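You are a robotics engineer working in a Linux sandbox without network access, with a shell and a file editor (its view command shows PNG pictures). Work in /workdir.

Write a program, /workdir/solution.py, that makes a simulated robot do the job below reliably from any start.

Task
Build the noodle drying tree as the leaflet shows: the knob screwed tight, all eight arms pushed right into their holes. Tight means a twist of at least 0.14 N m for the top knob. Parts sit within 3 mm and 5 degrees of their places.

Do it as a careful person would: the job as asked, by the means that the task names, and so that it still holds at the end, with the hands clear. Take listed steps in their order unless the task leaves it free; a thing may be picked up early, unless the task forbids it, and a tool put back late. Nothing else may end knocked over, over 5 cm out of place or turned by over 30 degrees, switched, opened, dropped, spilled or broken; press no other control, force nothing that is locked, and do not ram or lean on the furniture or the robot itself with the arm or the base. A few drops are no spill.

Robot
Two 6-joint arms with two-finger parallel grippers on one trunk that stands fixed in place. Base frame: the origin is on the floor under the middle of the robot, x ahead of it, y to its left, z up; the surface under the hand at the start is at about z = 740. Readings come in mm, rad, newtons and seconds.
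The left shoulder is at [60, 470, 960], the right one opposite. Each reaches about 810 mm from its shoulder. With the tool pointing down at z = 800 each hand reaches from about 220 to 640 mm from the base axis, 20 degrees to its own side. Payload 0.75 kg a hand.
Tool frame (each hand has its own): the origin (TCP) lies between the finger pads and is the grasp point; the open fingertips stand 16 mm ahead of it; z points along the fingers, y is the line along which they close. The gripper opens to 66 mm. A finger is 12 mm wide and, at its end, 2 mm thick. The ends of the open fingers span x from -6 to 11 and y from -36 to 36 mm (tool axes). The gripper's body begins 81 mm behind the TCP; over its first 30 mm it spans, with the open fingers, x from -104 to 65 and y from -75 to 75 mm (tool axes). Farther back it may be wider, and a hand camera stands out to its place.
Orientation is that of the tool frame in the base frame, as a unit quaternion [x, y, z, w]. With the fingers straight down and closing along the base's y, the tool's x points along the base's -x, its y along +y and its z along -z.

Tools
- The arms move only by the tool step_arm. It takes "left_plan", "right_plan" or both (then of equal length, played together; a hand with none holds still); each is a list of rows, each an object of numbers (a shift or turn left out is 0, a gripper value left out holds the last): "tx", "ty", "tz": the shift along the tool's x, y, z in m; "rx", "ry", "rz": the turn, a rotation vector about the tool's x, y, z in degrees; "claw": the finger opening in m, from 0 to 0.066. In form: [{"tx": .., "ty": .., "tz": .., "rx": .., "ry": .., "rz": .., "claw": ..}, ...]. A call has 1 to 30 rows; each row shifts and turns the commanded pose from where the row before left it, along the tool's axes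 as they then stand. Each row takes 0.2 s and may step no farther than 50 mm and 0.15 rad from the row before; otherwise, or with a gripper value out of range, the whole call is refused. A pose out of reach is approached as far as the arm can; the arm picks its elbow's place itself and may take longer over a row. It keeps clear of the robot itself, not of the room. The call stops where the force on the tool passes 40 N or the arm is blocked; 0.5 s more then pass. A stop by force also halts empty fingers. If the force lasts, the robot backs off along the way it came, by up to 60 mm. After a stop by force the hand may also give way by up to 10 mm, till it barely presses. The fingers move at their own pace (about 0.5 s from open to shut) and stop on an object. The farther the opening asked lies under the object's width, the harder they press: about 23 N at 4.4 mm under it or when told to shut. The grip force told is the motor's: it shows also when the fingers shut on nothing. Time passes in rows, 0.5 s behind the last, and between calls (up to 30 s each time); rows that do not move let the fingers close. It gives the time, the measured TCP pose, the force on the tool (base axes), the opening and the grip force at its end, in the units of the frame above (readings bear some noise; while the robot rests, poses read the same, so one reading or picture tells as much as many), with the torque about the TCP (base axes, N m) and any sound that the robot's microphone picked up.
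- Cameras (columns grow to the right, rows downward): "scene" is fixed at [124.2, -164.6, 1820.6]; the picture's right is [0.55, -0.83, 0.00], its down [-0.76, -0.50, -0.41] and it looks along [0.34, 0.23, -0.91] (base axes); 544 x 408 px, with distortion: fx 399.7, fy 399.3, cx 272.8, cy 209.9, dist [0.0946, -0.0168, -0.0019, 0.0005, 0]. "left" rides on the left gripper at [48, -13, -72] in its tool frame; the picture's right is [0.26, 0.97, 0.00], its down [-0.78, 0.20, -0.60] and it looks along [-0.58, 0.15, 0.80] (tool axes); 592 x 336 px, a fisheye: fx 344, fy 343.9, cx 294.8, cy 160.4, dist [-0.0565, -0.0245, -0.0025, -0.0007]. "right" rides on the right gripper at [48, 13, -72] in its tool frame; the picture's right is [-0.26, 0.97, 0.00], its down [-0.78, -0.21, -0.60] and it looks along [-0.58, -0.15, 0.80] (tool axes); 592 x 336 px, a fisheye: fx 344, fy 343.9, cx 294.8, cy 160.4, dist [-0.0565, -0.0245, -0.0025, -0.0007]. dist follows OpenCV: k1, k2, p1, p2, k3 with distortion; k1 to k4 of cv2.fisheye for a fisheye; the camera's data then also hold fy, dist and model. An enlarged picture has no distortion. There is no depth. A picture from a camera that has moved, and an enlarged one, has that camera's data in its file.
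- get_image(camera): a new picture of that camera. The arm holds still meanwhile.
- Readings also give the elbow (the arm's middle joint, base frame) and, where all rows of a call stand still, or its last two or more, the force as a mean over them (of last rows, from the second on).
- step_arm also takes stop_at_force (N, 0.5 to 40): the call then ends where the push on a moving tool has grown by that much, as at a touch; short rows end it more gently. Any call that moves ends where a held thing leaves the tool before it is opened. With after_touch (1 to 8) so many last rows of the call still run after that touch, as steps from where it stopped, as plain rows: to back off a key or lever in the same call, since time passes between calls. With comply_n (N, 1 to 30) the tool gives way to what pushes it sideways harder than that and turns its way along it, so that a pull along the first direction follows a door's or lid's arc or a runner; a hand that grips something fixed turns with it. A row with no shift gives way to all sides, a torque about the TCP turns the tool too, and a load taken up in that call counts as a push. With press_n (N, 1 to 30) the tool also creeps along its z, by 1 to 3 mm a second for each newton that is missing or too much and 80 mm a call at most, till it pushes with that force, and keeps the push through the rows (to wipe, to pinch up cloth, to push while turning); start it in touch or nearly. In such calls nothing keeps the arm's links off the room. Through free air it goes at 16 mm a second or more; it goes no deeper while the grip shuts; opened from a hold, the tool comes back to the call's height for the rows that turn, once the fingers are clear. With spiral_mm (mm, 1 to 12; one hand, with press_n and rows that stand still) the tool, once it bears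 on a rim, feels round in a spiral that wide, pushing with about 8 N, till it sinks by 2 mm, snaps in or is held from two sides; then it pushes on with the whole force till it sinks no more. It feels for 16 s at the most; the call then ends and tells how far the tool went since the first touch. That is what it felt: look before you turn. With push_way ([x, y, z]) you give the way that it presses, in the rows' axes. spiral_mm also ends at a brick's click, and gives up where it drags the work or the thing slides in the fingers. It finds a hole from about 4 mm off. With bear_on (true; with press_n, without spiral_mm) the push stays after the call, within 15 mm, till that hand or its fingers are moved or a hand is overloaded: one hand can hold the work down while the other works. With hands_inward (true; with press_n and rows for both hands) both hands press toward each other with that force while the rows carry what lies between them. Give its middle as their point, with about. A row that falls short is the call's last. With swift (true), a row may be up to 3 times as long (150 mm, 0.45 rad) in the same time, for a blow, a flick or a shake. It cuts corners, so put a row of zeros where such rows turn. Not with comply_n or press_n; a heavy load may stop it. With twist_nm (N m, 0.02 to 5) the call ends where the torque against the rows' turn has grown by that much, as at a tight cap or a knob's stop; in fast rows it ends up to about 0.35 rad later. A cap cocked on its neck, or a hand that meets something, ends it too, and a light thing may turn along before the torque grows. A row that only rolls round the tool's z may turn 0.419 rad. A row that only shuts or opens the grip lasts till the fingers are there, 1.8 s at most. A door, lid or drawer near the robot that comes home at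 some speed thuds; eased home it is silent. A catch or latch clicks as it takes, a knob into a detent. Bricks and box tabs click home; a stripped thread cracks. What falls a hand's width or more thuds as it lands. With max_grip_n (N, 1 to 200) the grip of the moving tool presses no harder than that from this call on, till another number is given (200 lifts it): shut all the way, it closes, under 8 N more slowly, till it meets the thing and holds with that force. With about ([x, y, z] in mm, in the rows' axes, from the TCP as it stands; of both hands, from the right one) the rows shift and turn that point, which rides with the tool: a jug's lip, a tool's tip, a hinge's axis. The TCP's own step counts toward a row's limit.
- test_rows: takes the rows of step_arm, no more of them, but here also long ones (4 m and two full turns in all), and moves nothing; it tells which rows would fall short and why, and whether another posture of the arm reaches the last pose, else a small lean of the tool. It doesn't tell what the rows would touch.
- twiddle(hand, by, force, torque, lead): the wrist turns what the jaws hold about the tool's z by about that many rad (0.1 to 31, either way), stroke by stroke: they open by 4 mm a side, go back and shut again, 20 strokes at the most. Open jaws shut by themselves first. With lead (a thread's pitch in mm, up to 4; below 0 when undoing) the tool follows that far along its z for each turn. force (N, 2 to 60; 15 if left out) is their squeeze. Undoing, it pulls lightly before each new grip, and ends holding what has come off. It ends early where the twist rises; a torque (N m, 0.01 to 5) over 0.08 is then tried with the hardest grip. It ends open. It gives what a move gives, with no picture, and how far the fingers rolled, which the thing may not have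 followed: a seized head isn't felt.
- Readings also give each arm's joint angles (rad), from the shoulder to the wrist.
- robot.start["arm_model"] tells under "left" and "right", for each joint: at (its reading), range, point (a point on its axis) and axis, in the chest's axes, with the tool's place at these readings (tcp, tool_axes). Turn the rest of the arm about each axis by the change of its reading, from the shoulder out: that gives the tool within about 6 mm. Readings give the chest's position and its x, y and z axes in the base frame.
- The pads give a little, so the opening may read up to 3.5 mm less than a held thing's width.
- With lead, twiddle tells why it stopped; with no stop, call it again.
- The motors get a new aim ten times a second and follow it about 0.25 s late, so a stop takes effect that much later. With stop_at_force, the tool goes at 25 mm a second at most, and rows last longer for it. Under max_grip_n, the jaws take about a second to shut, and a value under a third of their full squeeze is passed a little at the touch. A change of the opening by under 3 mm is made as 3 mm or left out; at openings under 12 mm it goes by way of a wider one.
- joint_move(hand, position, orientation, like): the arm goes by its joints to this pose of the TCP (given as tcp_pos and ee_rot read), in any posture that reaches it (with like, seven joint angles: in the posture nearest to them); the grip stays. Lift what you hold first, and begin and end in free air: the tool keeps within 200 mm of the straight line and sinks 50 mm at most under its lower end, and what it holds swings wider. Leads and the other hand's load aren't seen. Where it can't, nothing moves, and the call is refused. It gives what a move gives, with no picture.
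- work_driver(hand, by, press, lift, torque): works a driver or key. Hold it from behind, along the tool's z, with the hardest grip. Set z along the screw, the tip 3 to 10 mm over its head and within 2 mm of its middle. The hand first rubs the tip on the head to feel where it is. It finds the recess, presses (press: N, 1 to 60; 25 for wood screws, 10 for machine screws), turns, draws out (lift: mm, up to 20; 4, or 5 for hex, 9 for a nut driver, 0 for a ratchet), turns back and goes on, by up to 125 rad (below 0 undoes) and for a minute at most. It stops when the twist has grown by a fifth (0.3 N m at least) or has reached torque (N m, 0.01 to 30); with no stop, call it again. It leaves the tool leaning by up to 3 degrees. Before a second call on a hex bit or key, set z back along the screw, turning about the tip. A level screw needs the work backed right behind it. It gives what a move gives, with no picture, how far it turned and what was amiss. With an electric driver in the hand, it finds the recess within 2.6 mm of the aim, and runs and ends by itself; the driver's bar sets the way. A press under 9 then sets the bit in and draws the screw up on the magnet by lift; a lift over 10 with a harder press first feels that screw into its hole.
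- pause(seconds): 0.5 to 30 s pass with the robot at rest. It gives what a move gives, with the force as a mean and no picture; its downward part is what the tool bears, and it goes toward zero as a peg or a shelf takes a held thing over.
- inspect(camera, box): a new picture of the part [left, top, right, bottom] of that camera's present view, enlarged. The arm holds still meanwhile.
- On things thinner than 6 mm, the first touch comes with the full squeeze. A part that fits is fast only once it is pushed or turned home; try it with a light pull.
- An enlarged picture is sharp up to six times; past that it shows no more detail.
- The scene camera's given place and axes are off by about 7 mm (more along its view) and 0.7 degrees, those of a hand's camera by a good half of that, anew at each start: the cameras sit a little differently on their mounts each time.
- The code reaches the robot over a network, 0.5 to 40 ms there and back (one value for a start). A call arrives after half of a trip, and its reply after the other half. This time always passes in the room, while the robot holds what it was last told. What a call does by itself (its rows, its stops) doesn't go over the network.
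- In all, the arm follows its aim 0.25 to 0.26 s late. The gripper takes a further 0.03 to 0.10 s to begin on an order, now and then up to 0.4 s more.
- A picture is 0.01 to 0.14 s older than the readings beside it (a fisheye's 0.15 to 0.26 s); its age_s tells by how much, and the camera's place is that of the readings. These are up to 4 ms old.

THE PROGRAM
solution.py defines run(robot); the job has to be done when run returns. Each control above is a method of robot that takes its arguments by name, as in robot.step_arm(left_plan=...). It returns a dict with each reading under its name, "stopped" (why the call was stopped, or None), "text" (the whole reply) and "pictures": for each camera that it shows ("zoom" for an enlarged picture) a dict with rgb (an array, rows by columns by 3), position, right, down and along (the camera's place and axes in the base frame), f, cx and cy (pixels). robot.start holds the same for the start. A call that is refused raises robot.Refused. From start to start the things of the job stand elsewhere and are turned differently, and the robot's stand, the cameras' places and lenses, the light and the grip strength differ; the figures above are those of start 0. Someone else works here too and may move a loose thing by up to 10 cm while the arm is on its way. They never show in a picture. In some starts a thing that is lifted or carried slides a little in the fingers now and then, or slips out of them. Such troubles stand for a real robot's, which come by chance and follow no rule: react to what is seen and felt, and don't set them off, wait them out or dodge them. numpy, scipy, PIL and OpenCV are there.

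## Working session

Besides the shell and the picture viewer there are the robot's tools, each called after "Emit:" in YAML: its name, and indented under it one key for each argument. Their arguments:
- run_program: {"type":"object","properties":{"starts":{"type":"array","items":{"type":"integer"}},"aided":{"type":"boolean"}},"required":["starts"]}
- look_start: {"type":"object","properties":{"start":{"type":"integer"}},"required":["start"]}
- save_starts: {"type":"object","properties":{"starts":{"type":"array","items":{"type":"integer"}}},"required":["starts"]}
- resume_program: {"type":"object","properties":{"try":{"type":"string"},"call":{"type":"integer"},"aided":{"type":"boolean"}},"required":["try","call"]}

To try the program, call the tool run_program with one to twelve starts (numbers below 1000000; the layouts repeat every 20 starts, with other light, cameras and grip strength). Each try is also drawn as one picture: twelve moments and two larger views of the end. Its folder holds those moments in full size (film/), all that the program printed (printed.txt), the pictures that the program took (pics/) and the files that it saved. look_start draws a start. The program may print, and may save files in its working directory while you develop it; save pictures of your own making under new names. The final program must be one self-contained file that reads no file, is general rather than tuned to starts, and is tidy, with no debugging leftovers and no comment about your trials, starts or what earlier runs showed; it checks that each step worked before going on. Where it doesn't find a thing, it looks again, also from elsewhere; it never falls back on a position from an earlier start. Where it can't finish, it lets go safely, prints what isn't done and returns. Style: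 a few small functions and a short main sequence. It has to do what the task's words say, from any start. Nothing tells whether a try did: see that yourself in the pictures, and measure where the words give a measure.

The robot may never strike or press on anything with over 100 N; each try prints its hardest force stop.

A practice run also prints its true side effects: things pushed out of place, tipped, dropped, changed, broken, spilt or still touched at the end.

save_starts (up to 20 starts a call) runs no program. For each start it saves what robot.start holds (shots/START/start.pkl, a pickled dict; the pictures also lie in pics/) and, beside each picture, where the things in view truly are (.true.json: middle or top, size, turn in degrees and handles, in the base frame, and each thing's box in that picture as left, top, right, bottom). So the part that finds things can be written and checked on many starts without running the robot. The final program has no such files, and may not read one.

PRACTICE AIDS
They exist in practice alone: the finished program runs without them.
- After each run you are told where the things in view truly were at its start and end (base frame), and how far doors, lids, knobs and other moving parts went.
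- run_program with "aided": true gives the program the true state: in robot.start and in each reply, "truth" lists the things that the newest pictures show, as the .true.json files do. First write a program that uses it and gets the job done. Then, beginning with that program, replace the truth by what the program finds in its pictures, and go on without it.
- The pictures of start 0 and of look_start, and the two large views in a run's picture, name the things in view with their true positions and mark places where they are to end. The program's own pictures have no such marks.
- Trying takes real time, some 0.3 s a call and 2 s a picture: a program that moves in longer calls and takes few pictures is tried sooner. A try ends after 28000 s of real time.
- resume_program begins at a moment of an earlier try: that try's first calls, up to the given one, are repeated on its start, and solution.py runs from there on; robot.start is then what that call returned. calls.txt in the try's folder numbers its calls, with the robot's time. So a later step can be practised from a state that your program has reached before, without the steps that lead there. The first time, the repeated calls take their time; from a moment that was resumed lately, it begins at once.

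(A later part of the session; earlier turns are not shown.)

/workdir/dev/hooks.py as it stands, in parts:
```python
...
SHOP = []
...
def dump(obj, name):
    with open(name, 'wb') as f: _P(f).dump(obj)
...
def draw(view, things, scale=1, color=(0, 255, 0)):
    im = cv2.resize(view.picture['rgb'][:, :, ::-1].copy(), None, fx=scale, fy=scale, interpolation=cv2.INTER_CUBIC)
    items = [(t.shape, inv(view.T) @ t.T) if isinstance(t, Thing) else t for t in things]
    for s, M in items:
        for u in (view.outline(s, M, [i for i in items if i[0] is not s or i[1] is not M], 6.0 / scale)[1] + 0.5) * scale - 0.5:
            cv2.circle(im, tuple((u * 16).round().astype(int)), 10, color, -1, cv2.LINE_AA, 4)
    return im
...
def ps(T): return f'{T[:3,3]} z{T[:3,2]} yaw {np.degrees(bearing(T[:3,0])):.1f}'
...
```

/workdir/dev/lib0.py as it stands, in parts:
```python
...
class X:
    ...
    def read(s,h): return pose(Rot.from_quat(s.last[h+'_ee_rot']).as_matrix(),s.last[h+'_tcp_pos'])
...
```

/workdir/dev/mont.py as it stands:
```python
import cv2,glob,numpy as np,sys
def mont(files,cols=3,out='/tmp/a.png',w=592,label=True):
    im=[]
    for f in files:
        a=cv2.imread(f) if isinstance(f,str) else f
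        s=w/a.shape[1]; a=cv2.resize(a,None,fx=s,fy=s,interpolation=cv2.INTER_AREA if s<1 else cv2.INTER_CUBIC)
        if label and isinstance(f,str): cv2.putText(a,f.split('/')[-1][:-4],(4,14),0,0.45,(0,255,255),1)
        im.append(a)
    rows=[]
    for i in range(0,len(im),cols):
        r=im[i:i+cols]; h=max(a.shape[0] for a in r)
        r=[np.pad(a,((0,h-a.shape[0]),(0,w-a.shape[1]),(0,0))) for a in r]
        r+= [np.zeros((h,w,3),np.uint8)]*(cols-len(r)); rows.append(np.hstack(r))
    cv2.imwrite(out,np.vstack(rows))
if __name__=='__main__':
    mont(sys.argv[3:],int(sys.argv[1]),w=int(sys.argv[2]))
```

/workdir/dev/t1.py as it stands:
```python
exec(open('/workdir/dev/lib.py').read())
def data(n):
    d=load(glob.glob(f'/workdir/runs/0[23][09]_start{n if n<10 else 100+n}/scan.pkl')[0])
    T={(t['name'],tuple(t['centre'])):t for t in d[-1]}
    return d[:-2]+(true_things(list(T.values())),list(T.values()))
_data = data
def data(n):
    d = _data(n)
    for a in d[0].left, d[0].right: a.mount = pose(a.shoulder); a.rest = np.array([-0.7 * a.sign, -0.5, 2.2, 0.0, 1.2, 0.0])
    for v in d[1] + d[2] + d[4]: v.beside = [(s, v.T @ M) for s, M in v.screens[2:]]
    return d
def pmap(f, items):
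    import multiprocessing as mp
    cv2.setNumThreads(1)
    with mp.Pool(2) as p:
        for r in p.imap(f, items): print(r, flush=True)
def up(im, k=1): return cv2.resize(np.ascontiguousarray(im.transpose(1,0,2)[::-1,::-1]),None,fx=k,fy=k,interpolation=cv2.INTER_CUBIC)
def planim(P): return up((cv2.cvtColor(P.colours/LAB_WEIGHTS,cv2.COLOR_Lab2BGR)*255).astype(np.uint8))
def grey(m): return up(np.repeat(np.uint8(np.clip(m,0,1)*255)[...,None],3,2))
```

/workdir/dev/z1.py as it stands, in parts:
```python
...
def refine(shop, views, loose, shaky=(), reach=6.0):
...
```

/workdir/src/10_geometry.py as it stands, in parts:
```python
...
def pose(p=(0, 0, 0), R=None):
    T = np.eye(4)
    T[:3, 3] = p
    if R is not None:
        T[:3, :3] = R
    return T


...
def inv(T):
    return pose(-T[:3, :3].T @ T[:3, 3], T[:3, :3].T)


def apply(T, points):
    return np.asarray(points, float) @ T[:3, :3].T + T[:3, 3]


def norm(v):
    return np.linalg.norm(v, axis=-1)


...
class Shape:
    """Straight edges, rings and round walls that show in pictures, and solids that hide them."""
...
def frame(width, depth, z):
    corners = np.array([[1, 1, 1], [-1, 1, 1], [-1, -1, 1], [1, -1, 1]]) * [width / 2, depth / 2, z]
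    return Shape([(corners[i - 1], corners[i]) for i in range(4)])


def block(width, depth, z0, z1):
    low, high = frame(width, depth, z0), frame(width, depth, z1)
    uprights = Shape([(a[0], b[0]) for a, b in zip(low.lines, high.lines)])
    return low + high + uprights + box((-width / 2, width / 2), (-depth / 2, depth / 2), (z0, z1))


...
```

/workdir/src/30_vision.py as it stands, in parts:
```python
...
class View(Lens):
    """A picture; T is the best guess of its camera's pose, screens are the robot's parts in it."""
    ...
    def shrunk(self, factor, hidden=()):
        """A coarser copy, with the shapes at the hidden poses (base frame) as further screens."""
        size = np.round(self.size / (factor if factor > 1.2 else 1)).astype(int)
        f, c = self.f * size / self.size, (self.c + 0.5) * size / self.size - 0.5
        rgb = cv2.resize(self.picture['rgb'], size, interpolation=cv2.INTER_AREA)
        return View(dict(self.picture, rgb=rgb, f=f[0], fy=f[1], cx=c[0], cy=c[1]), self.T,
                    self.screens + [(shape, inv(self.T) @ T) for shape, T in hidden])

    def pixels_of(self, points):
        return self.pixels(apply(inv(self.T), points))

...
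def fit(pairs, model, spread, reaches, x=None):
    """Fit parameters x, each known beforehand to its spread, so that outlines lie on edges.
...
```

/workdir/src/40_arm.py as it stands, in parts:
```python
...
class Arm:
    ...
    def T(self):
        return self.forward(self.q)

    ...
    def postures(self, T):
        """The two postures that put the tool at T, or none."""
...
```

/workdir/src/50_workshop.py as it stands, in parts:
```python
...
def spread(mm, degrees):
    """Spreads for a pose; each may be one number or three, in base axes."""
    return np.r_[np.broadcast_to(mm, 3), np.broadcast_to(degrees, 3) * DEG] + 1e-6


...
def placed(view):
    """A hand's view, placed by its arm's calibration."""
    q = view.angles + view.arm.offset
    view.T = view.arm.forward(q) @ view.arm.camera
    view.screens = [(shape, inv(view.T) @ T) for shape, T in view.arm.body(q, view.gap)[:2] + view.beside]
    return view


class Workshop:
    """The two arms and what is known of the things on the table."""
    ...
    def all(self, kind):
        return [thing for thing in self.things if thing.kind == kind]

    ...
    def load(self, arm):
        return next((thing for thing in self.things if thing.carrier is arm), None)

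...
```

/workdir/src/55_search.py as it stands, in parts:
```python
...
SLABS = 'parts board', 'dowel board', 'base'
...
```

View /tmp/a.png

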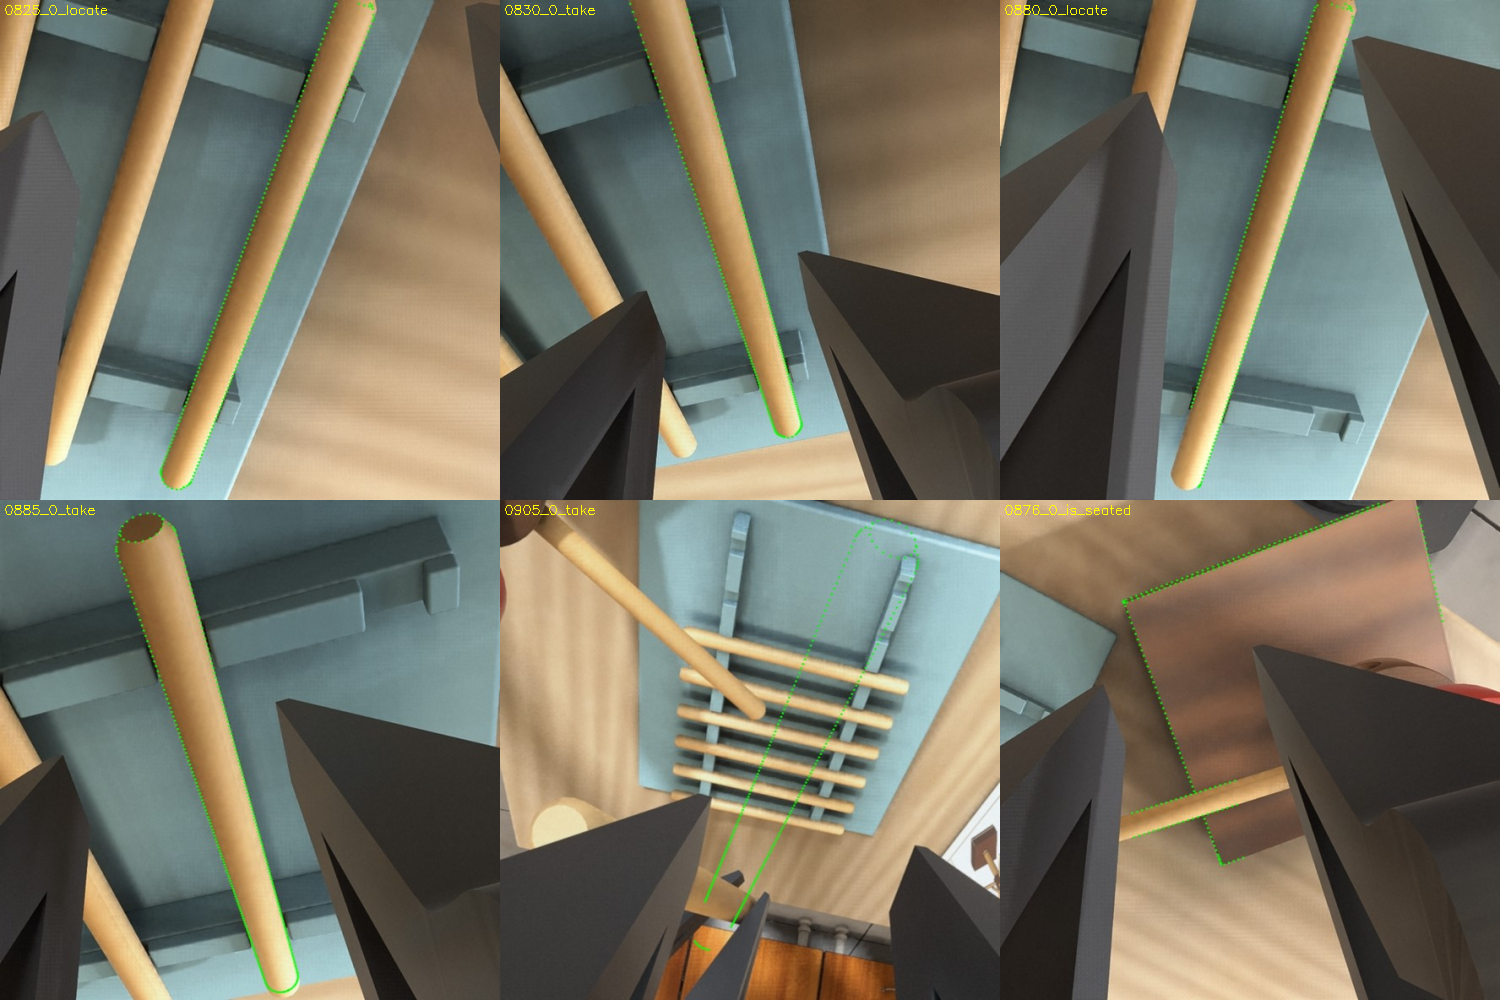

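```bash
cd /workdir && cat dev/lib.py dev/d1.py dev/dry.py; ls runs/042_start7/pics | tail -30; cat runs/042_start7/pics/$(ls runs/042_start7/pics | grep json | tail -20 | head -1)
```

```text
import glob,sys,pickle,json,os
for _f in sorted(glob.glob('/workdir/src/*.py')): exec(compile(open(_f).read(),_f,'exec'))
sys.path.insert(0,'/workdir/dev')
from mont import mont
np.set_printoptions(precision=2,suppress=True,linewidth=170)
def shot(n): return pickle.load(open(f'/workdir/shots/{n}/start.pkl','rb'))
def rect(v,x=(150,1000),y=(-700,750),z=740,res=3):
    X,Y=np.meshgrid(np.arange(x[1],x[0],-res),np.arange(y[1],y[0],-res),indexing='ij')
    p=v.pixels_of(np.stack([X,Y,0*X+z],-1)).astype(np.float32)
    im=cv2.remap(v.picture['rgb'][:,:,::-1].copy(),p,None,cv2.INTER_CUBIC)
    for a in range(200,x[1],100):
        for b in range(-700,y[1],100): cv2.circle(im,(int((y[1]-b)/res),int((x[1]-a)/res)),2 if (b==0 or a==500) else 1,(255,0,0),-1)
    return im
exec(compile(open('/workdir/dev/hooks.py').read(),'hooks','exec'))
exec(open('/workdir/dev/dry.py').read().split("if __name__")[0])
def why(shop, arm, part, seat, grips, top=12):
    rows=[]; room=Room(shop,arm,[part],part.carrier is not shop.partner(arm)); later=Room(shop,arm,[part],True); n=0
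    for lean,height,depth in itertools.product(*grips):
        for azimuth in range(0,360,90 if part.kind=='post' else 15):
            grip = pose([0, 0, height], pointing(azimuth * DEG, lean * DEG)) @ pose([-4.5 * (lean != 0), 0, -depth])
            for f,side in enumerate((np.eye(4), FLIP)[:1 if part.kind in ('post', 'knob') else 2]):
                T=part.T@side@grip
                if T[2,2]>-0.15: continue
                q=arm.solve(T); n+=1
                if q is None: continue
                op=min(WIDTHS[part.kind]+9,66); c=room.clearance(q,op)
                path=arm.straight(q,backed(T,55),14); pc=min(room.clearance(p,op) for p in path) if path else -99
                rows.append((min(c,pc),lean,height,depth,azimuth,f,c,pc,grip))
    print(arm.side,part.kind,part.at,'options',n,'reachable',len(rows))
    for r in sorted(rows,key=lambda r:-r[0])[:top]:
        P=seat.postures(arm,r[-1]); cl=[]
        for _,seat.spin,q in P[:4]:
            path=arm.straight(q,seat.above(0)@r[-1],25); cl.append(round(float(min(later.clearance(p,WIDTHS[part.kind]+6) for p in [q]+path)),1) if path else None)
        print('   lean %d h %.0f d %.0f az %d flip %d clear %.1f path %.1f'%r[1:-1],'seatings',len(P),cl)
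def state(n):
    shop=load(f'/tmp/dry{n}.pkl'); SHOP[:]=[shop]; return shop
def blockers(shop,arm,q,gap,without=()):
    out=[]
    for nm,(shape,T) in zip(('f+','f-','palm','forearm'),arm.body(q,gap)):
        for t in shop.things:
            if t in without: continue
            d=shape.distance(apply(inv(T)@t.T,t.shape.skin))
            if d<5: out.append((nm,t.kind,round(float(d),1)))
        for k,(s,N) in enumerate(shop.keep_out):
            d=min(shape.distance(apply(inv(T)@N,s.skin)),s.distance(apply(inv(N)@T,shape.corners)))
            if d<5: out.append((nm,f'keep{k}',round(float(d),1)))
    return out
def top(shop,extra=(),name='/tmp/a.png'):
    im=np.full((800,1300,3),255,np.uint8)
    def px(p): return np.int32(np.c_[650-p[:,1],850-p[:,0]])
    for s,T,c in [(t.shape,t.T,(0,0,200) if t.kind in KIT else (120,120,120)) for t in shop.things]+[(s,T,(200,150,0)) for s,T in shop.keep_out]+[(s,T,(0,150,0)) for s,T in extra]:
        for so in s.solids: cv2.polylines(im,[cv2.convexHull(px(apply(T,so.corners)))],True,c,1,cv2.LINE_AA)
    cv2.line(im,(0,int(850-shop.table_edge)),(1300,int(850-shop.table_edge)),(0,0,0))
    for a in shop.left,shop.right: cv2.circle(im,tuple(px(a.shoulder[None])[0]),6,(0,0,0),-1)
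    cv2.imwrite(name,im); return im
# kinematic dry run of the build on the surveyed layouts
import os; os.environ['OPENBLAS_NUM_THREADS']='1'
exec(open('/workdir/dev/t1.py').read())
LOG=[]; V=int(os.environ.get('V',0))
def log(s):
    LOG.append(s)
    if V: sys.stdout.write(s+'\n')
Arm.q=property(lambda a:a._q); Arm.gap=property(lambda a:a._gap)
def _follow(a,path,learn=1.0):
    shop=SHOP[0]; shop.moves+=1; shop.rows+=len(path)
    if len(path)>0 and shop.check:
        room=Room(shop,a,[t for t in shop.things if level_span(t.at,a.forward(path[-1])[:3,3])<80 and abs(t.at[2]-a.forward(path[-1])[2,3])<80 and t.kind in KIT or level_span(t.at,a.T[:3,3])<80 and abs(t.at[2]-a.T[2,3])<80 and t.kind in KIT])
        c=min(room.clearance(q,a.gap) for q in list(path[::3])+[path[-1]])
        if c<0.5: log(f'!clear {a.side} {c:.1f} in {[f.name for f in traceback.extract_stack()[-5:-1]]}')
    a._q=path[-1]
Arm.follow=_follow
def _swing(a,q): a._q=q; SHOP[0].swings+=1
Arm.swing=_swing; Arm.relax=lambda a:None
def _roll(a,to,step=0.4,**o):
    a._q=np.r_[a._q[:5],to]; a.command=a._q
    if o: SHOP[0].strokes+=1; return SHOP[0].strokes>6
Arm.roll=_roll
def _gap(a,g):
    if g==0:
        t=min((t for t in SHOP[0].things if t.kind in KIT),key=lambda t:t.shape.distance(apply(inv(t.T),[a.T[:3,3]+5*a.T[:3,2]])))
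        g=WIDTHS[t.kind]-1.5
    a._gap=min(g,66)
Arm.set_gap=_gap
Arm.reading=lambda a,n:np.array([0,0,0.3])
class FV: pass
def _look(shop,arm,points=None):
    v=FV(); v.arm=arm; v.T=v.told=arm.T@arm.camera; shop.looks+=1
    if points is not None: Lens(arm.picture).window(apply(inv(v.T),points))
    return v
Workshop.look=_look
Workshop.refine=lambda shop,views,loose,shaky=(),reach=6.0:{t:1.0 for t in loose}
def spot(shop,views,kind,poses,least):
    t=Thing(kind,poses[0]); shop.things.append(t); return t
def guesses(*a): return []
def survey(shop): return True
_take,_put,_hand,_ws=take,put_down,hand_over,work_spot
def take(shop,arm,part,grip,opening):
    log(f'take {part.kind} {arm.side} lean {np.degrees(np.arccos(-grip[2,2])):.0f} h {grip[2,3]:.0f} open {opening} cpu {time.process_time():.0f}'); shop.takes.append(arm.side[0]+part.kind[:2]); return _take(shop,arm,part,grip,opening)
def work_spot(shop):
    r=_ws(shop); s=r[0]+shop['base'].at; log(f'spot {shop["base"].at} -> {s} L {level_span(s,shop.left.shoulder):.0f} R {level_span(s,shop.right.shoulder):.0f} {[t.kind for t in r[1]]}'); return r
_rec=recover
def recover(shop,*a):
    tb=traceback.extract_tb(sys.exc_info()[2]); log('!  at '+'>'.join(f.name for f in tb[1:]))
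    if os.environ.get('STOP'): raise Hopeless('stop')
    _rec(shop,*a)
def one(n):
    global print
    LOG.clear(); t0=time.process_time()
    shop=load(f'/tmp/sur{n}.pkl')[0]; SHOP[:]=[shop]
    shop.moves=shop.rows=shop.looks=shop.swings=shop.strokes=0; shop.check=True; shop.takes=[]
    for a in shop.left,shop.right: a._q=a.rest.copy(); a._gap=66.
    for t in shop.things: t.entered=False
    if n==17: shop['washer'].T=lifted(shop['washer'].T,7.7)
    if os.environ.get('PRE'): exec(os.environ['PRE'])
    _print=print; print=lambda *a,**k: (LOG.append('!'+str(a[0])), V and _print(*a,**k))
    try:
        for step in build(shop): log('done '+step)
        clear_hands(shop)
    except Exception as e:
        LOG.append('!!'+(repr(e) if isinstance(e,Hopeless) else traceback.format_exc()))
    print=_print
    dump(shop,f'/tmp/dry{n}.pkl')
    import collections
    bad=collections.Counter(l for l in LOG if l[0]=='!')
    return f'{n}: cpu {time.process_time()-t0:.0f} moves {shop.moves} looks {shop.looks} swings {shop.swings} {" ".join(shop.takes)} last: {[l for l in LOG if l[:4]=="done"][-1:]}\n   '+[l for l in LOG+['spot'] if l[:4]=='spot'][0]+''.join(f'\n   {c}x {l}' for l,c in bad.items())
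if __name__=='__main__': pmap(one,[int(a) for a in sys.argv[1:]] or range(20))
913_zoom.json
913_zoom.png
915_right.json
915_right.png
923_zoom.json
923_zoom.png
926_zoom.json
926_zoom.png
937_zoom.json
937_zoom.png
941_zoom.json
941_zoom.png
946_zoom.json
946_zoom.png
966_zoom.json
966_zoom.png
973_zoom.json
973_zoom.png
977_zoom.json
977_zoom.png
981_zoom.json
981_zoom.png
986_zoom.json
986_zoom.png
990_zoom.json
990_zoom.png
994_zoom.json
994_zoom.png
998_zoom.json
998_zoom.png
{"position": [408.1, -53.7, 1069.6], "right": [0.1451, -0.988, 0.0528], "down": [-0.8155, -0.0892, 0.5718], "along": [-0.5602, -0.1261, -0.8187], "f": 344.0, "cx": 294.8, "cy": 160.4, "fy": 343.9, "dist": [-0.0565, -0.0245, -0.0025, -0.0007], "model": "fisheye", "age_s": 0.219}
```

```bash
cd /workdir && df -h . | tail -1; du -sh runs; ls runs/042_start7/pics | sort -n | tail -6; ls runs/042_start7/pics | sort -n | head -8; sed -n 880,890p runs/042_start7/calls.txt | cut -c1-200; cat dev/t1.py
```

```text
/dev/vda        252G  4.4G   77G   6% /
1.9G	runs
1022_zoom.json
1022_zoom.png
1026_zoom.json
1026_zoom.png
1030_zoom.json
1030_zoom.png
000_left.json
000_left.png
000_right.json
000_right.png
000_scene.json
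000_scene.png
007_left.json
007_left.png
880 1632.1 s inspect
881 1633.6 s step_arm
882 1634.3 s joint_move
883 1637.5 s step_arm
884 1638.5 s pause
885 1638.5 s inspect
886 1640.3 s step_arm
887 1642.5 s step_arm
888 1644.0 s step_arm
889 1645.6 s step_arm
890 1647.1 s step_arm
exec(open('/workdir/dev/lib.py').read())
def data(n):
    d=load(glob.glob(f'/workdir/runs/0[23][09]_start{n if n<10 else 100+n}/scan.pkl')[0])
    T={(t['name'],tuple(t['centre'])):t for t in d[-1]}
    return d[:-2]+(true_things(list(T.values())),list(T.values()))
_data = data
def data(n):
    d = _data(n)
    for a in d[0].left, d[0].right: a.mount = pose(a.shoulder); a.rest = np.array([-0.7 * a.sign, -0.5, 2.2, 0.0, 1.2, 0.0])
    for v in d[1] + d[2] + d[4]: v.beside = [(s, v.T @ M) for s, M in v.screens[2:]]
    return d
def pmap(f, items):
    import multiprocessing as mp
    cv2.setNumThreads(1)
    with mp.Pool(2) as p:
        for r in p.imap(f, items): print(r, flush=True)
def up(im, k=1): return cv2.resize(np.ascontiguousarray(im.transpose(1,0,2)[::-1,::-1]),None,fx=k,fy=k,interpolation=cv2.INTER_CUBIC)
def planim(P): return up((cv2.cvtColor(P.colours/LAB_WEIGHTS,cv2.COLOR_Lab2BGR)*255).astype(np.uint8))
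def grey(m): return up(np.repeat(np.uint8(np.clip(m,0,1)*255)[...,None],3,2))
```

```bash
cd /workdir && cat >> dev/z1.py <<'EOF'
_look = Workshop.look
def look(shop, arm, points=None):
    v = _look(shop, arm, points); os.makedirs('views', exist_ok=True)
    dump(dict(side=arm.side, angles=v.angles, gap=v.gap, beside=v.beside, position=list(v.picture['position']), f=v.picture['f'],
              things=[(t.kind, t.T) for t in shop.things]), f'views/{shop.robot.n:04d}.pkl')
    return v
Workshop.look = look
EOF
cat > dev/r1.py <<'EOF'
# helpers for looking at a finished run
exec(open('/workdir/dev/lib.py').read())
from PIL import Image
def cp(run, name):
    shop = load(f'/workdir/runs/{run}/cp_{name}.pkl'); SHOP[:] = [shop]; return shop
def pictures(run):
    calls = [int(l.split()[0]) for l in open(f'/workdir/runs/{run}/calls.txt') if l.split()[-1] in ('inspect', 'get_image')]
    files = sorted((f for f in glob.glob(f'/workdir/runs/{run}/pics/*.json') if 'true' not in f and not os.path.basename(f).startswith('000')), key=lambda f: int(os.path.basename(f).split('_')[0]))
    return dict(zip(calls[-len(files):], files))
def view(run, n, shop):
    f = pictures(run)[n]; pic = json.load(open(f)); pic['rgb'] = np.array(Image.open(f[:-4] + 'png').convert('RGB')); v = View(pic)
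    meta = f'/workdir/runs/{run}/views/{n:04d}.pkl'
    if os.path.exists(meta):
        m = load(meta); v.arm = getattr(shop, m['side']); v.angles, v.gap, v.beside = m['angles'], m['gap'], m['beside']; v.then = m['things']
    else:
        L = []
        with open(f'/workdir/runs/{run}/leads.pkl', 'rb') as fh:
            try:
                while True: L.append(pickle.load(fh))
            except EOFError: pass
        last = [l for l in L if l['n'] < n][-1]; a = v.arm = getattr(shop, last['side'])
        v.angles = min(a.postures(a.mount @ pose(-a.shoulder) @ v.told @ inv(a.told_camera)), key=lambda q: norm(q - last['q'])); v.gap = 25; v.beside = []
    v.poses = {t: t.T @ inv(t.place) for t in shop.things}
    return placed(v)
EOF
cat > /tmp/q2.py <<'EOF'
exec(open('/workdir/dev/r1.py').read())
run='042_start7'; shop=cp(run,10)
V=[view(run,n,shop) for n in (825,830,880,885)]
b=shop['dowel board']
print(ps(b.T))
def rail(x,h,t): 
    s=block(8,270,4,h)
    return Shape([(np.array(a)+[x,0,0],np.array(c)+[x,0,0]) for a,c in s.lines])
print(shop.refine(V,{b:spread([3,3,0],[0,0,1])},reach=8), ps(b.T))
for k,v in enumerate(V):
    im=draw(v,[b]+[(rail(x,14,0),inv(v.T)@b.T) for x in (-42,42)],1.3)
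    for x in (-42,42):
        for h,c in ((18.5,(255,0,0)),(22,(0,0,255))):
            for u in v.pixels_of(apply(b.T,[(x+dx,y,h) for dx in (-4,4) for y in range(60,136,2)])): cv2.circle(im,tuple((u*1.3).astype(int)),1,c,-1)
    cv2.imwrite(f'/tmp/v{k}.png',im)
EOF
python3 /tmp/q2.py && python3 dev/mont.py 2 770 /tmp/v[0-3].png
```

```text
[ 497.78 -295.36  744.39] z[0. 0. 1.] yaw 1.0
{<__main__.Thing object at 0x7fbeb889ce10>: np.float64(0.4703216116582329)} [ 497.39 -298.45  744.39] z[0. 0. 1.] yaw 2.3
```

View /tmp/a.png

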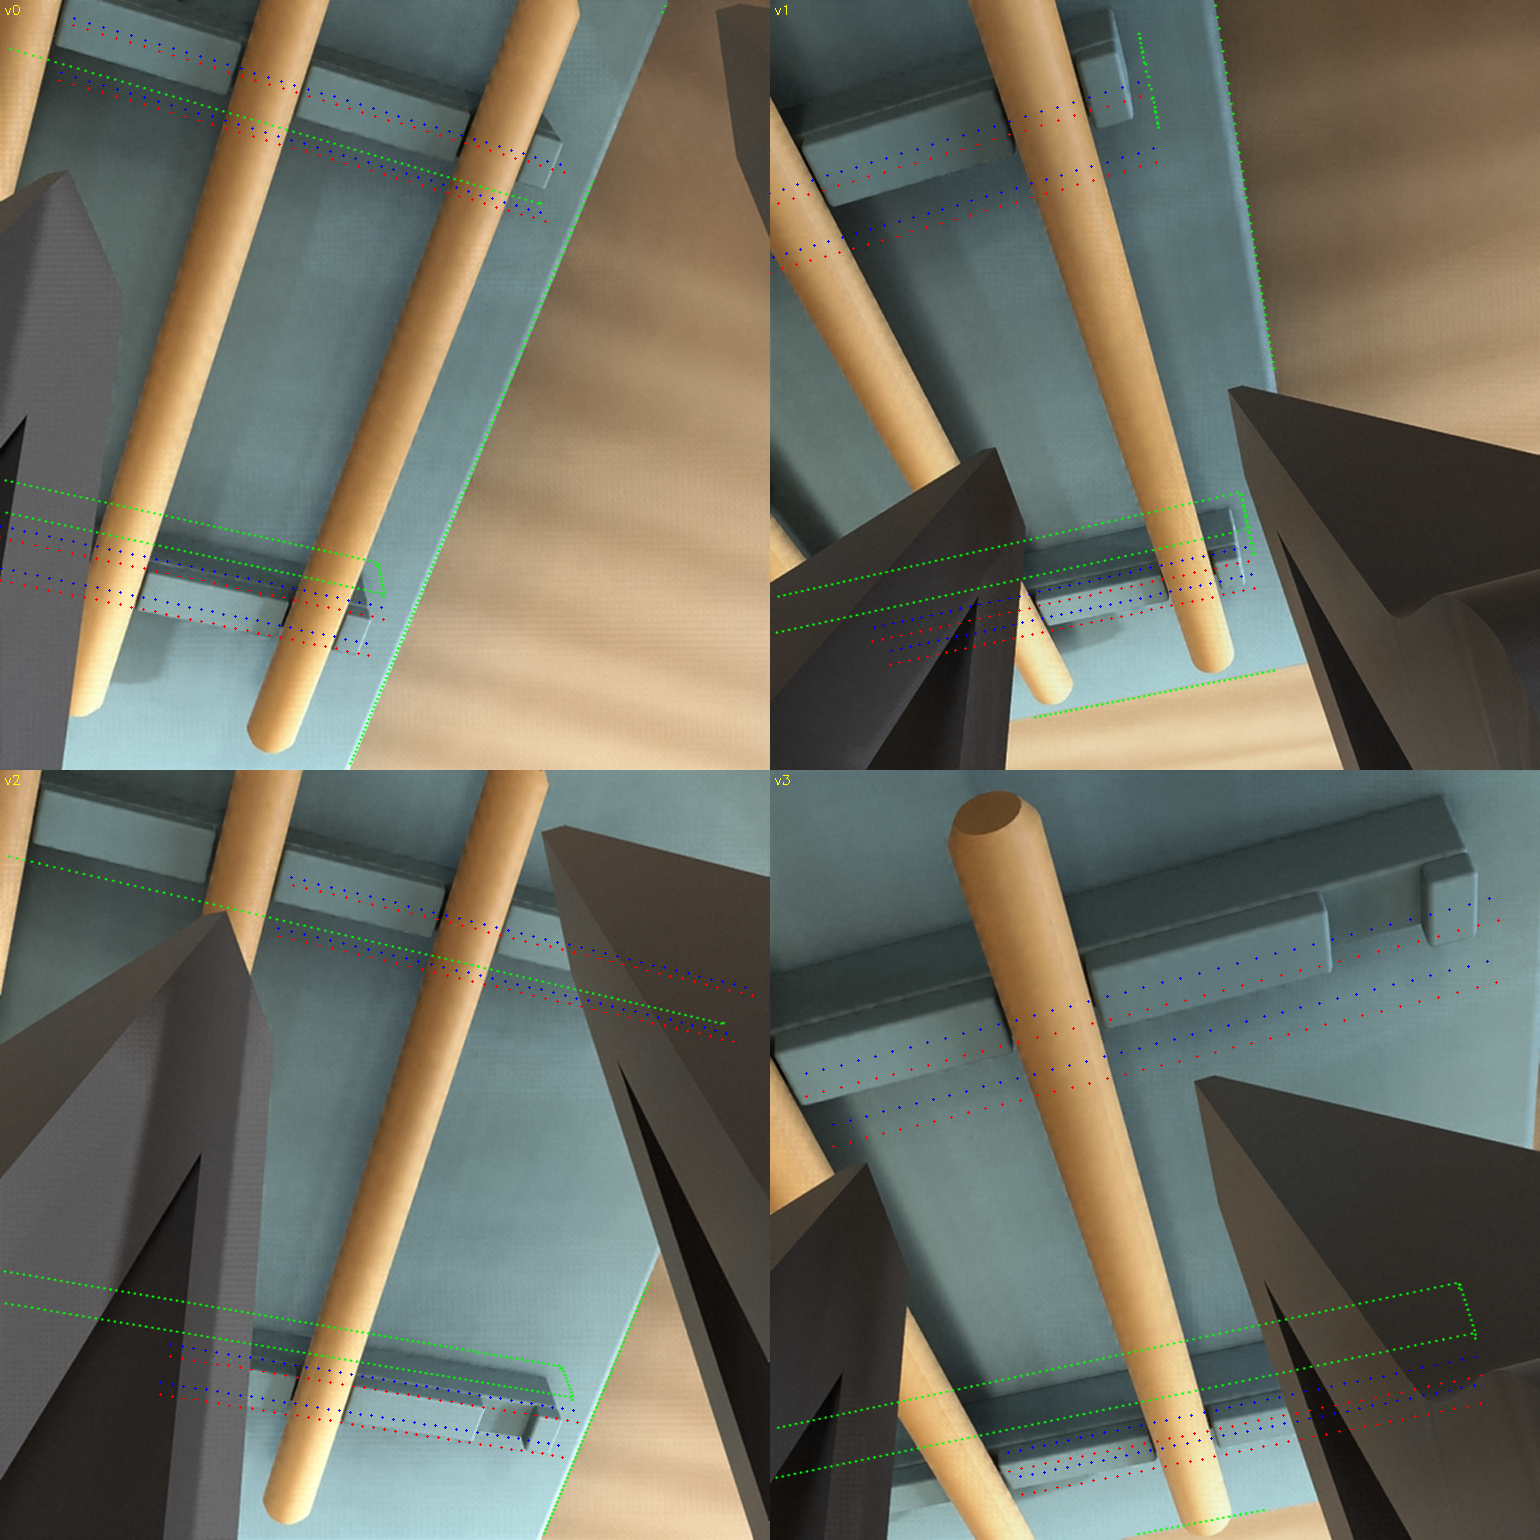

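```bash
cd /workdir && cat > /tmp/q2.py <<'EOF'
exec(open('/workdir/dev/r1.py').read())
run='042_start7'; shop=cp(run,10)
V=[view(run,n,shop) for n in (825,830,880,885)]
b=shop['dowel board']
shop.refine(V,{b:spread([3,3,0],[0,0,1])},reach=8)
teeth=Shape([(np.array(a)+[0,y,0],np.array(c)+[0,y,0]) for y in (105,70,35) for a,c in frame(8,24.6,0).lines])
best=[]
for x0 in (44,47):
  for z0 in (18,21):
    def model(x): return [inv(v.T)@b.T@pose([s*(x0+x[0])+x[2],x[3],z0+x[1]]) for v in V for s in (1,-1)]
    C=[v.shrunk(1) for v in V]
    x,f,c=fit([(v,teeth) for v in C for s in (1,-1)],model,[3,3,2,2],(15,10,7,5,3))
    print(x0+x[0],z0+x[1],x[2:],f); best.append((f.mean(),model(x)))
M=max(best,key=lambda b:b[0])[1]
for k,v in enumerate(V): cv2.imwrite(f'/tmp/v{k}.png',draw(v,[(teeth,m) for m in M[2*k:2*k+2]]))
EOF
python3 /tmp/q2.py && python3 dev/mont.py 4 390 /tmp/v[0-3].png
```

```text
45.21502425723623 19.03220434196244 [-1.11  0.18] [0.3  0.11 0.24 0.65 0.26 0.52 0.45 0.71]
45.209997553713904 19.04960456278355 [-1.13  0.18] [0.29 0.11 0.24 0.65 0.26 0.51 0.46 0.71]
45.219305699135575 19.028397465946366 [-1.11  0.18] [0.3  0.11 0.24 0.65 0.26 0.52 0.45 0.71]
45.21451763732376 19.045315093643563 [-1.12  0.18] [0.3  0.11 0.24 0.65 0.26 0.51 0.46 0.71]
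```

View /tmp/a.png

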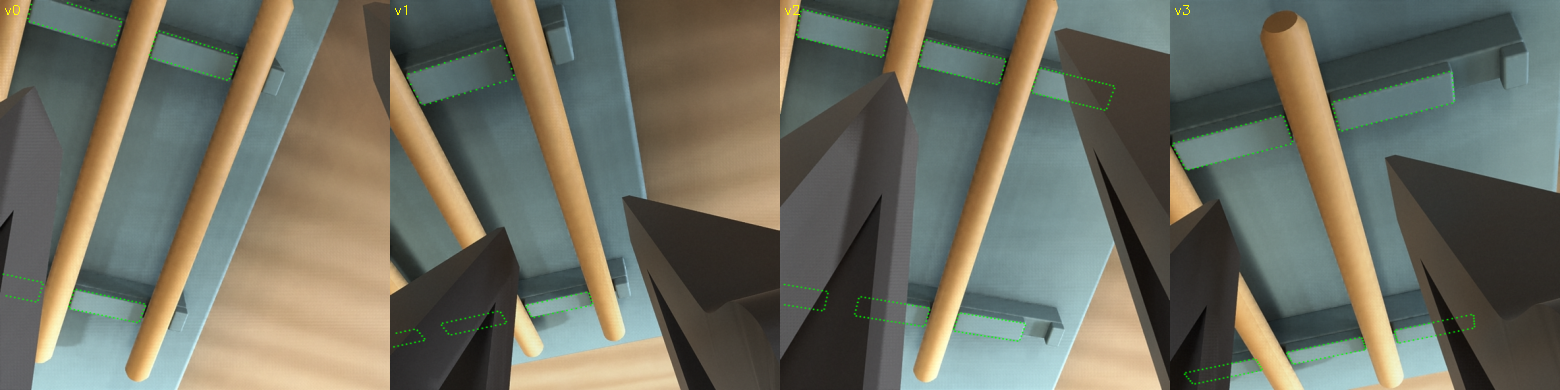

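```bash
cd /workdir && cat > /tmp/q3.py <<'EOF'
exec(open('/workdir/dev/r1.py').read())
run='042_start4'; shop=cp(run,1)
P=pictures(run); ns=sorted(P)[:16]; print(ns)
V=[view(run,n,shop) for n in ns]
for k,v in enumerate(V[8:]): cv2.imwrite(f'/tmp/v{k}.png',draw(v,[t for t in shop.things if t.kind in SLABS or t.kind=='dowel']))
print(ps(shop['dowel board'].T), [t.at for t in shop.all('dowel')])
EOF
python3 /tmp/q3.py && python3 dev/mont.py 3 560 /tmp/v[0-7].png
```

```text
[7, 11, 15, 19, 23, 29, 35, 39, 46, 50, 54, 58, 62, 68, 74, 78]
[ 486.23 -235.25  743.82] z[-0. -0.  1.] yaw 1.2 [array([ 488.52, -330.65,  761.95]), array([ 487.49, -295.59,  762.42]), array([ 486.67, -260.46,  762.46]), array([ 486.27, -225.35,  762.28]), array([ 485.47, -190.16,  762.37]), array([ 485.04, -154.98,  762.41]), array([ 484.6 , -119.79,  762.16]), array([496.47, 505.93, 746.83])]
```

View /tmp/a.png

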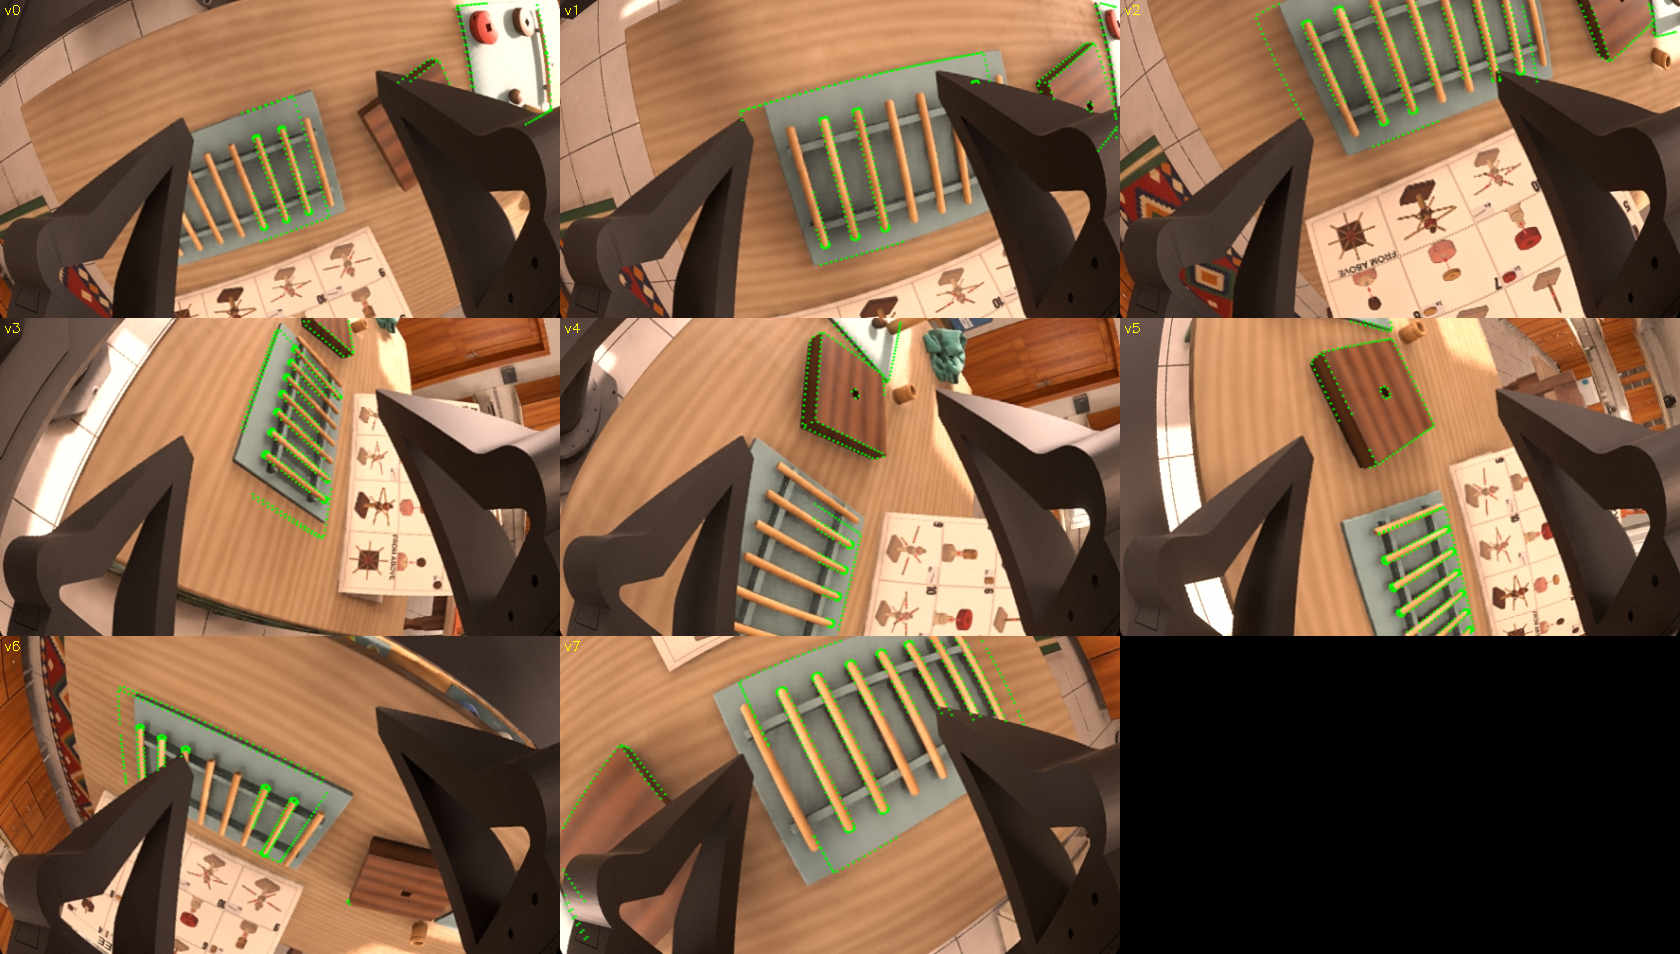

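```bash
cd /workdir && cat dev/sub.py; ls /tmp/sur*.pkl | wc -l; ls dev/t*.py; cat dev/t6.py | head -40; cat dev/t5.py | head -40
```

```text
def sub(f, a, b):
    import glob
    f=glob.glob(f'/workdir/src/{f}*')[0] if '/' not in f else f
    s=open(f).read(); assert s.count(a)==1,(f,a,s.count(a)); open(f,'w').write(s.replace(a,b))
20
dev/t1.py
dev/t2.py
dev/t3.py
dev/t4.py
dev/t5.py
dev/t6.py
import os; os.environ['OPENBLAS_NUM_THREADS']='1'
exec(open('/workdir/dev/t1.py').read())
def one(n):
    global scan, sweep
    shop,views,extra,scene,sw,th,raw=data(n); t0=time.time(); out=f'{n}'
    shop.last_seen=[]; shop.ruled_out={}
    scan=lambda shop,arm: views[:8] if arm is shop.left else views[8:]
    sweep=lambda shop,c: [placed(v) for v in sw]
    survey(shop)
    B=shop['parts board']; Bt=[t for t in th if t.kind=='parts board'][0]; G=B.T@inv(Bt.T)
    for kind in list(KIT)[:-1]:
        if not shop.all(kind): out+=' | MISSING'; continue
        t=shop[kind]
        u=[u for u in th if u.kind==kind][0]; d=norm((apply(G,u.at)-t.at)[:2]); r=[r for r in raw if NAMES.get(r['name'],r['name'])==kind][0]
        out+=f" | {d:.0f} {t.at[2]-np.mean(r['foot_top_z']):.1f} {np.degrees(np.arccos(t.axis[2].clip(-1,1))):.0f}/{r['tilt']}"+('X' if kind=='post' and t.axis[0]<0 else '')
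    out+=f" dz {np.array([t.at[2]-762.5 for t in shop.all('dowel')]).mean():.1f} n={len(shop.all('dowel'))} edge {shop.table_edge}"
    dump((shop,views,extra,scene,sw,th,raw),f'/tmp/sur{n}.pkl')
    return out+f' t={time.time()-t0:.0f}'
if __name__=='__main__': pmap(one,[int(a) for a in sys.argv[1:]] or range(20))
import os; os.environ['OPENBLAS_NUM_THREADS']='1'
exec(open('/workdir/dev/t1.py').read())
LYING=turn([0,np.pi/2,0])
def from_above(shape, R):
    eye = 400 * R[2]
    points, ways = shape.outline(eye, 3)
    seen = ~np.any([solid.hides(eye, points) for solid in shape.solids], 0)
    return points[seen] @ R.T, ways[seen] @ R.T
def candidates(shop, views, kind, R, low, high, K=3):
    points, ways = from_above(SHAPES[kind], R)
    height = -(SHAPES[kind].corners @ R[2]).min()
    plan = Plan(views, low, high, TABLE + 4 + height + np.median(points[:, 2]), 2.5)
    yaws = np.radians(range(0, 360 if kind=='knob' else 180, 10) if R[2,2]<.5 else range(0,90,15) if 'hub' in kind else [0])
    scores = np.array([plan.scores(plan.edges, points @ yawed(a).T, ways @ yawed(a).T) for a in yaws])
    out=[]
    for _ in range(K):
        k,i,j=np.unravel_index(scores.argmax(),scores.shape); p=plan.points[i,j]
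        out.append((scores[k,i,j],Thing(kind,pose([p[0],p[1],TABLE+4+height],yawed(yaws[k])@R))))
        scores[:,norm(plan.points-p)<25]=0
    return out
def tint(views, t):
    C=[]
    for v in views:
        P=apply(t.T,0.6*t.shape.skin); px=v.pixels_of(P); ok=v.shows(px)&(apply(inv(v.T),P)[:,2]>50)
        if ok.mean()<.9: continue
        px=np.int32(px[ok]); px=px[v.clear()[px[:,1],px[:,0]]>0]
        if len(px)<.7*len(P): continue
        rgb=np.median(v.picture['rgb'][px[:,1],px[:,0]],0)+2.
        C.append(np.log([rgb[0]/rgb[1],rgb[1]/rgb[2],rgb[1]/255]))
    return np.median(C,0) if C else np.zeros(3)
def one(n):
    shop,views,extra,scene,sweep,th,raw=load(f'/tmp/cal{n}.pkl'); t0=time.time(); out=[]
    B=shop['parts board']; Bt=[t for t in th if t.kind=='parts board'][0]; G=B.T@inv(Bt.T)
    vs=views[:8]+sweep
    for kind in ('dark hub','long sleeve','short sleeve','washer','knob'):
        for R in (np.eye(3),LYING)[:1 if kind in('washer',) else 2]:
            for r,(s,t) in enumerate(candidates(shop,vs,kind,R,B.at[:2]-[260,290],B.at[:2]+[340,240])):
                near=sorted(vs,key=lambda v:-(v.shows(v.pixels_of(t.at[None]),40)[0]*unit(t.at-v.T[:3,3])@v.T[:3,2]))[:6]
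                f=shop.refine(near,{t:spread(4,[6,6,10])})[t]
                d,k=min((norm(apply(G,u.at)-t.at),u.kind) for u in th)
```

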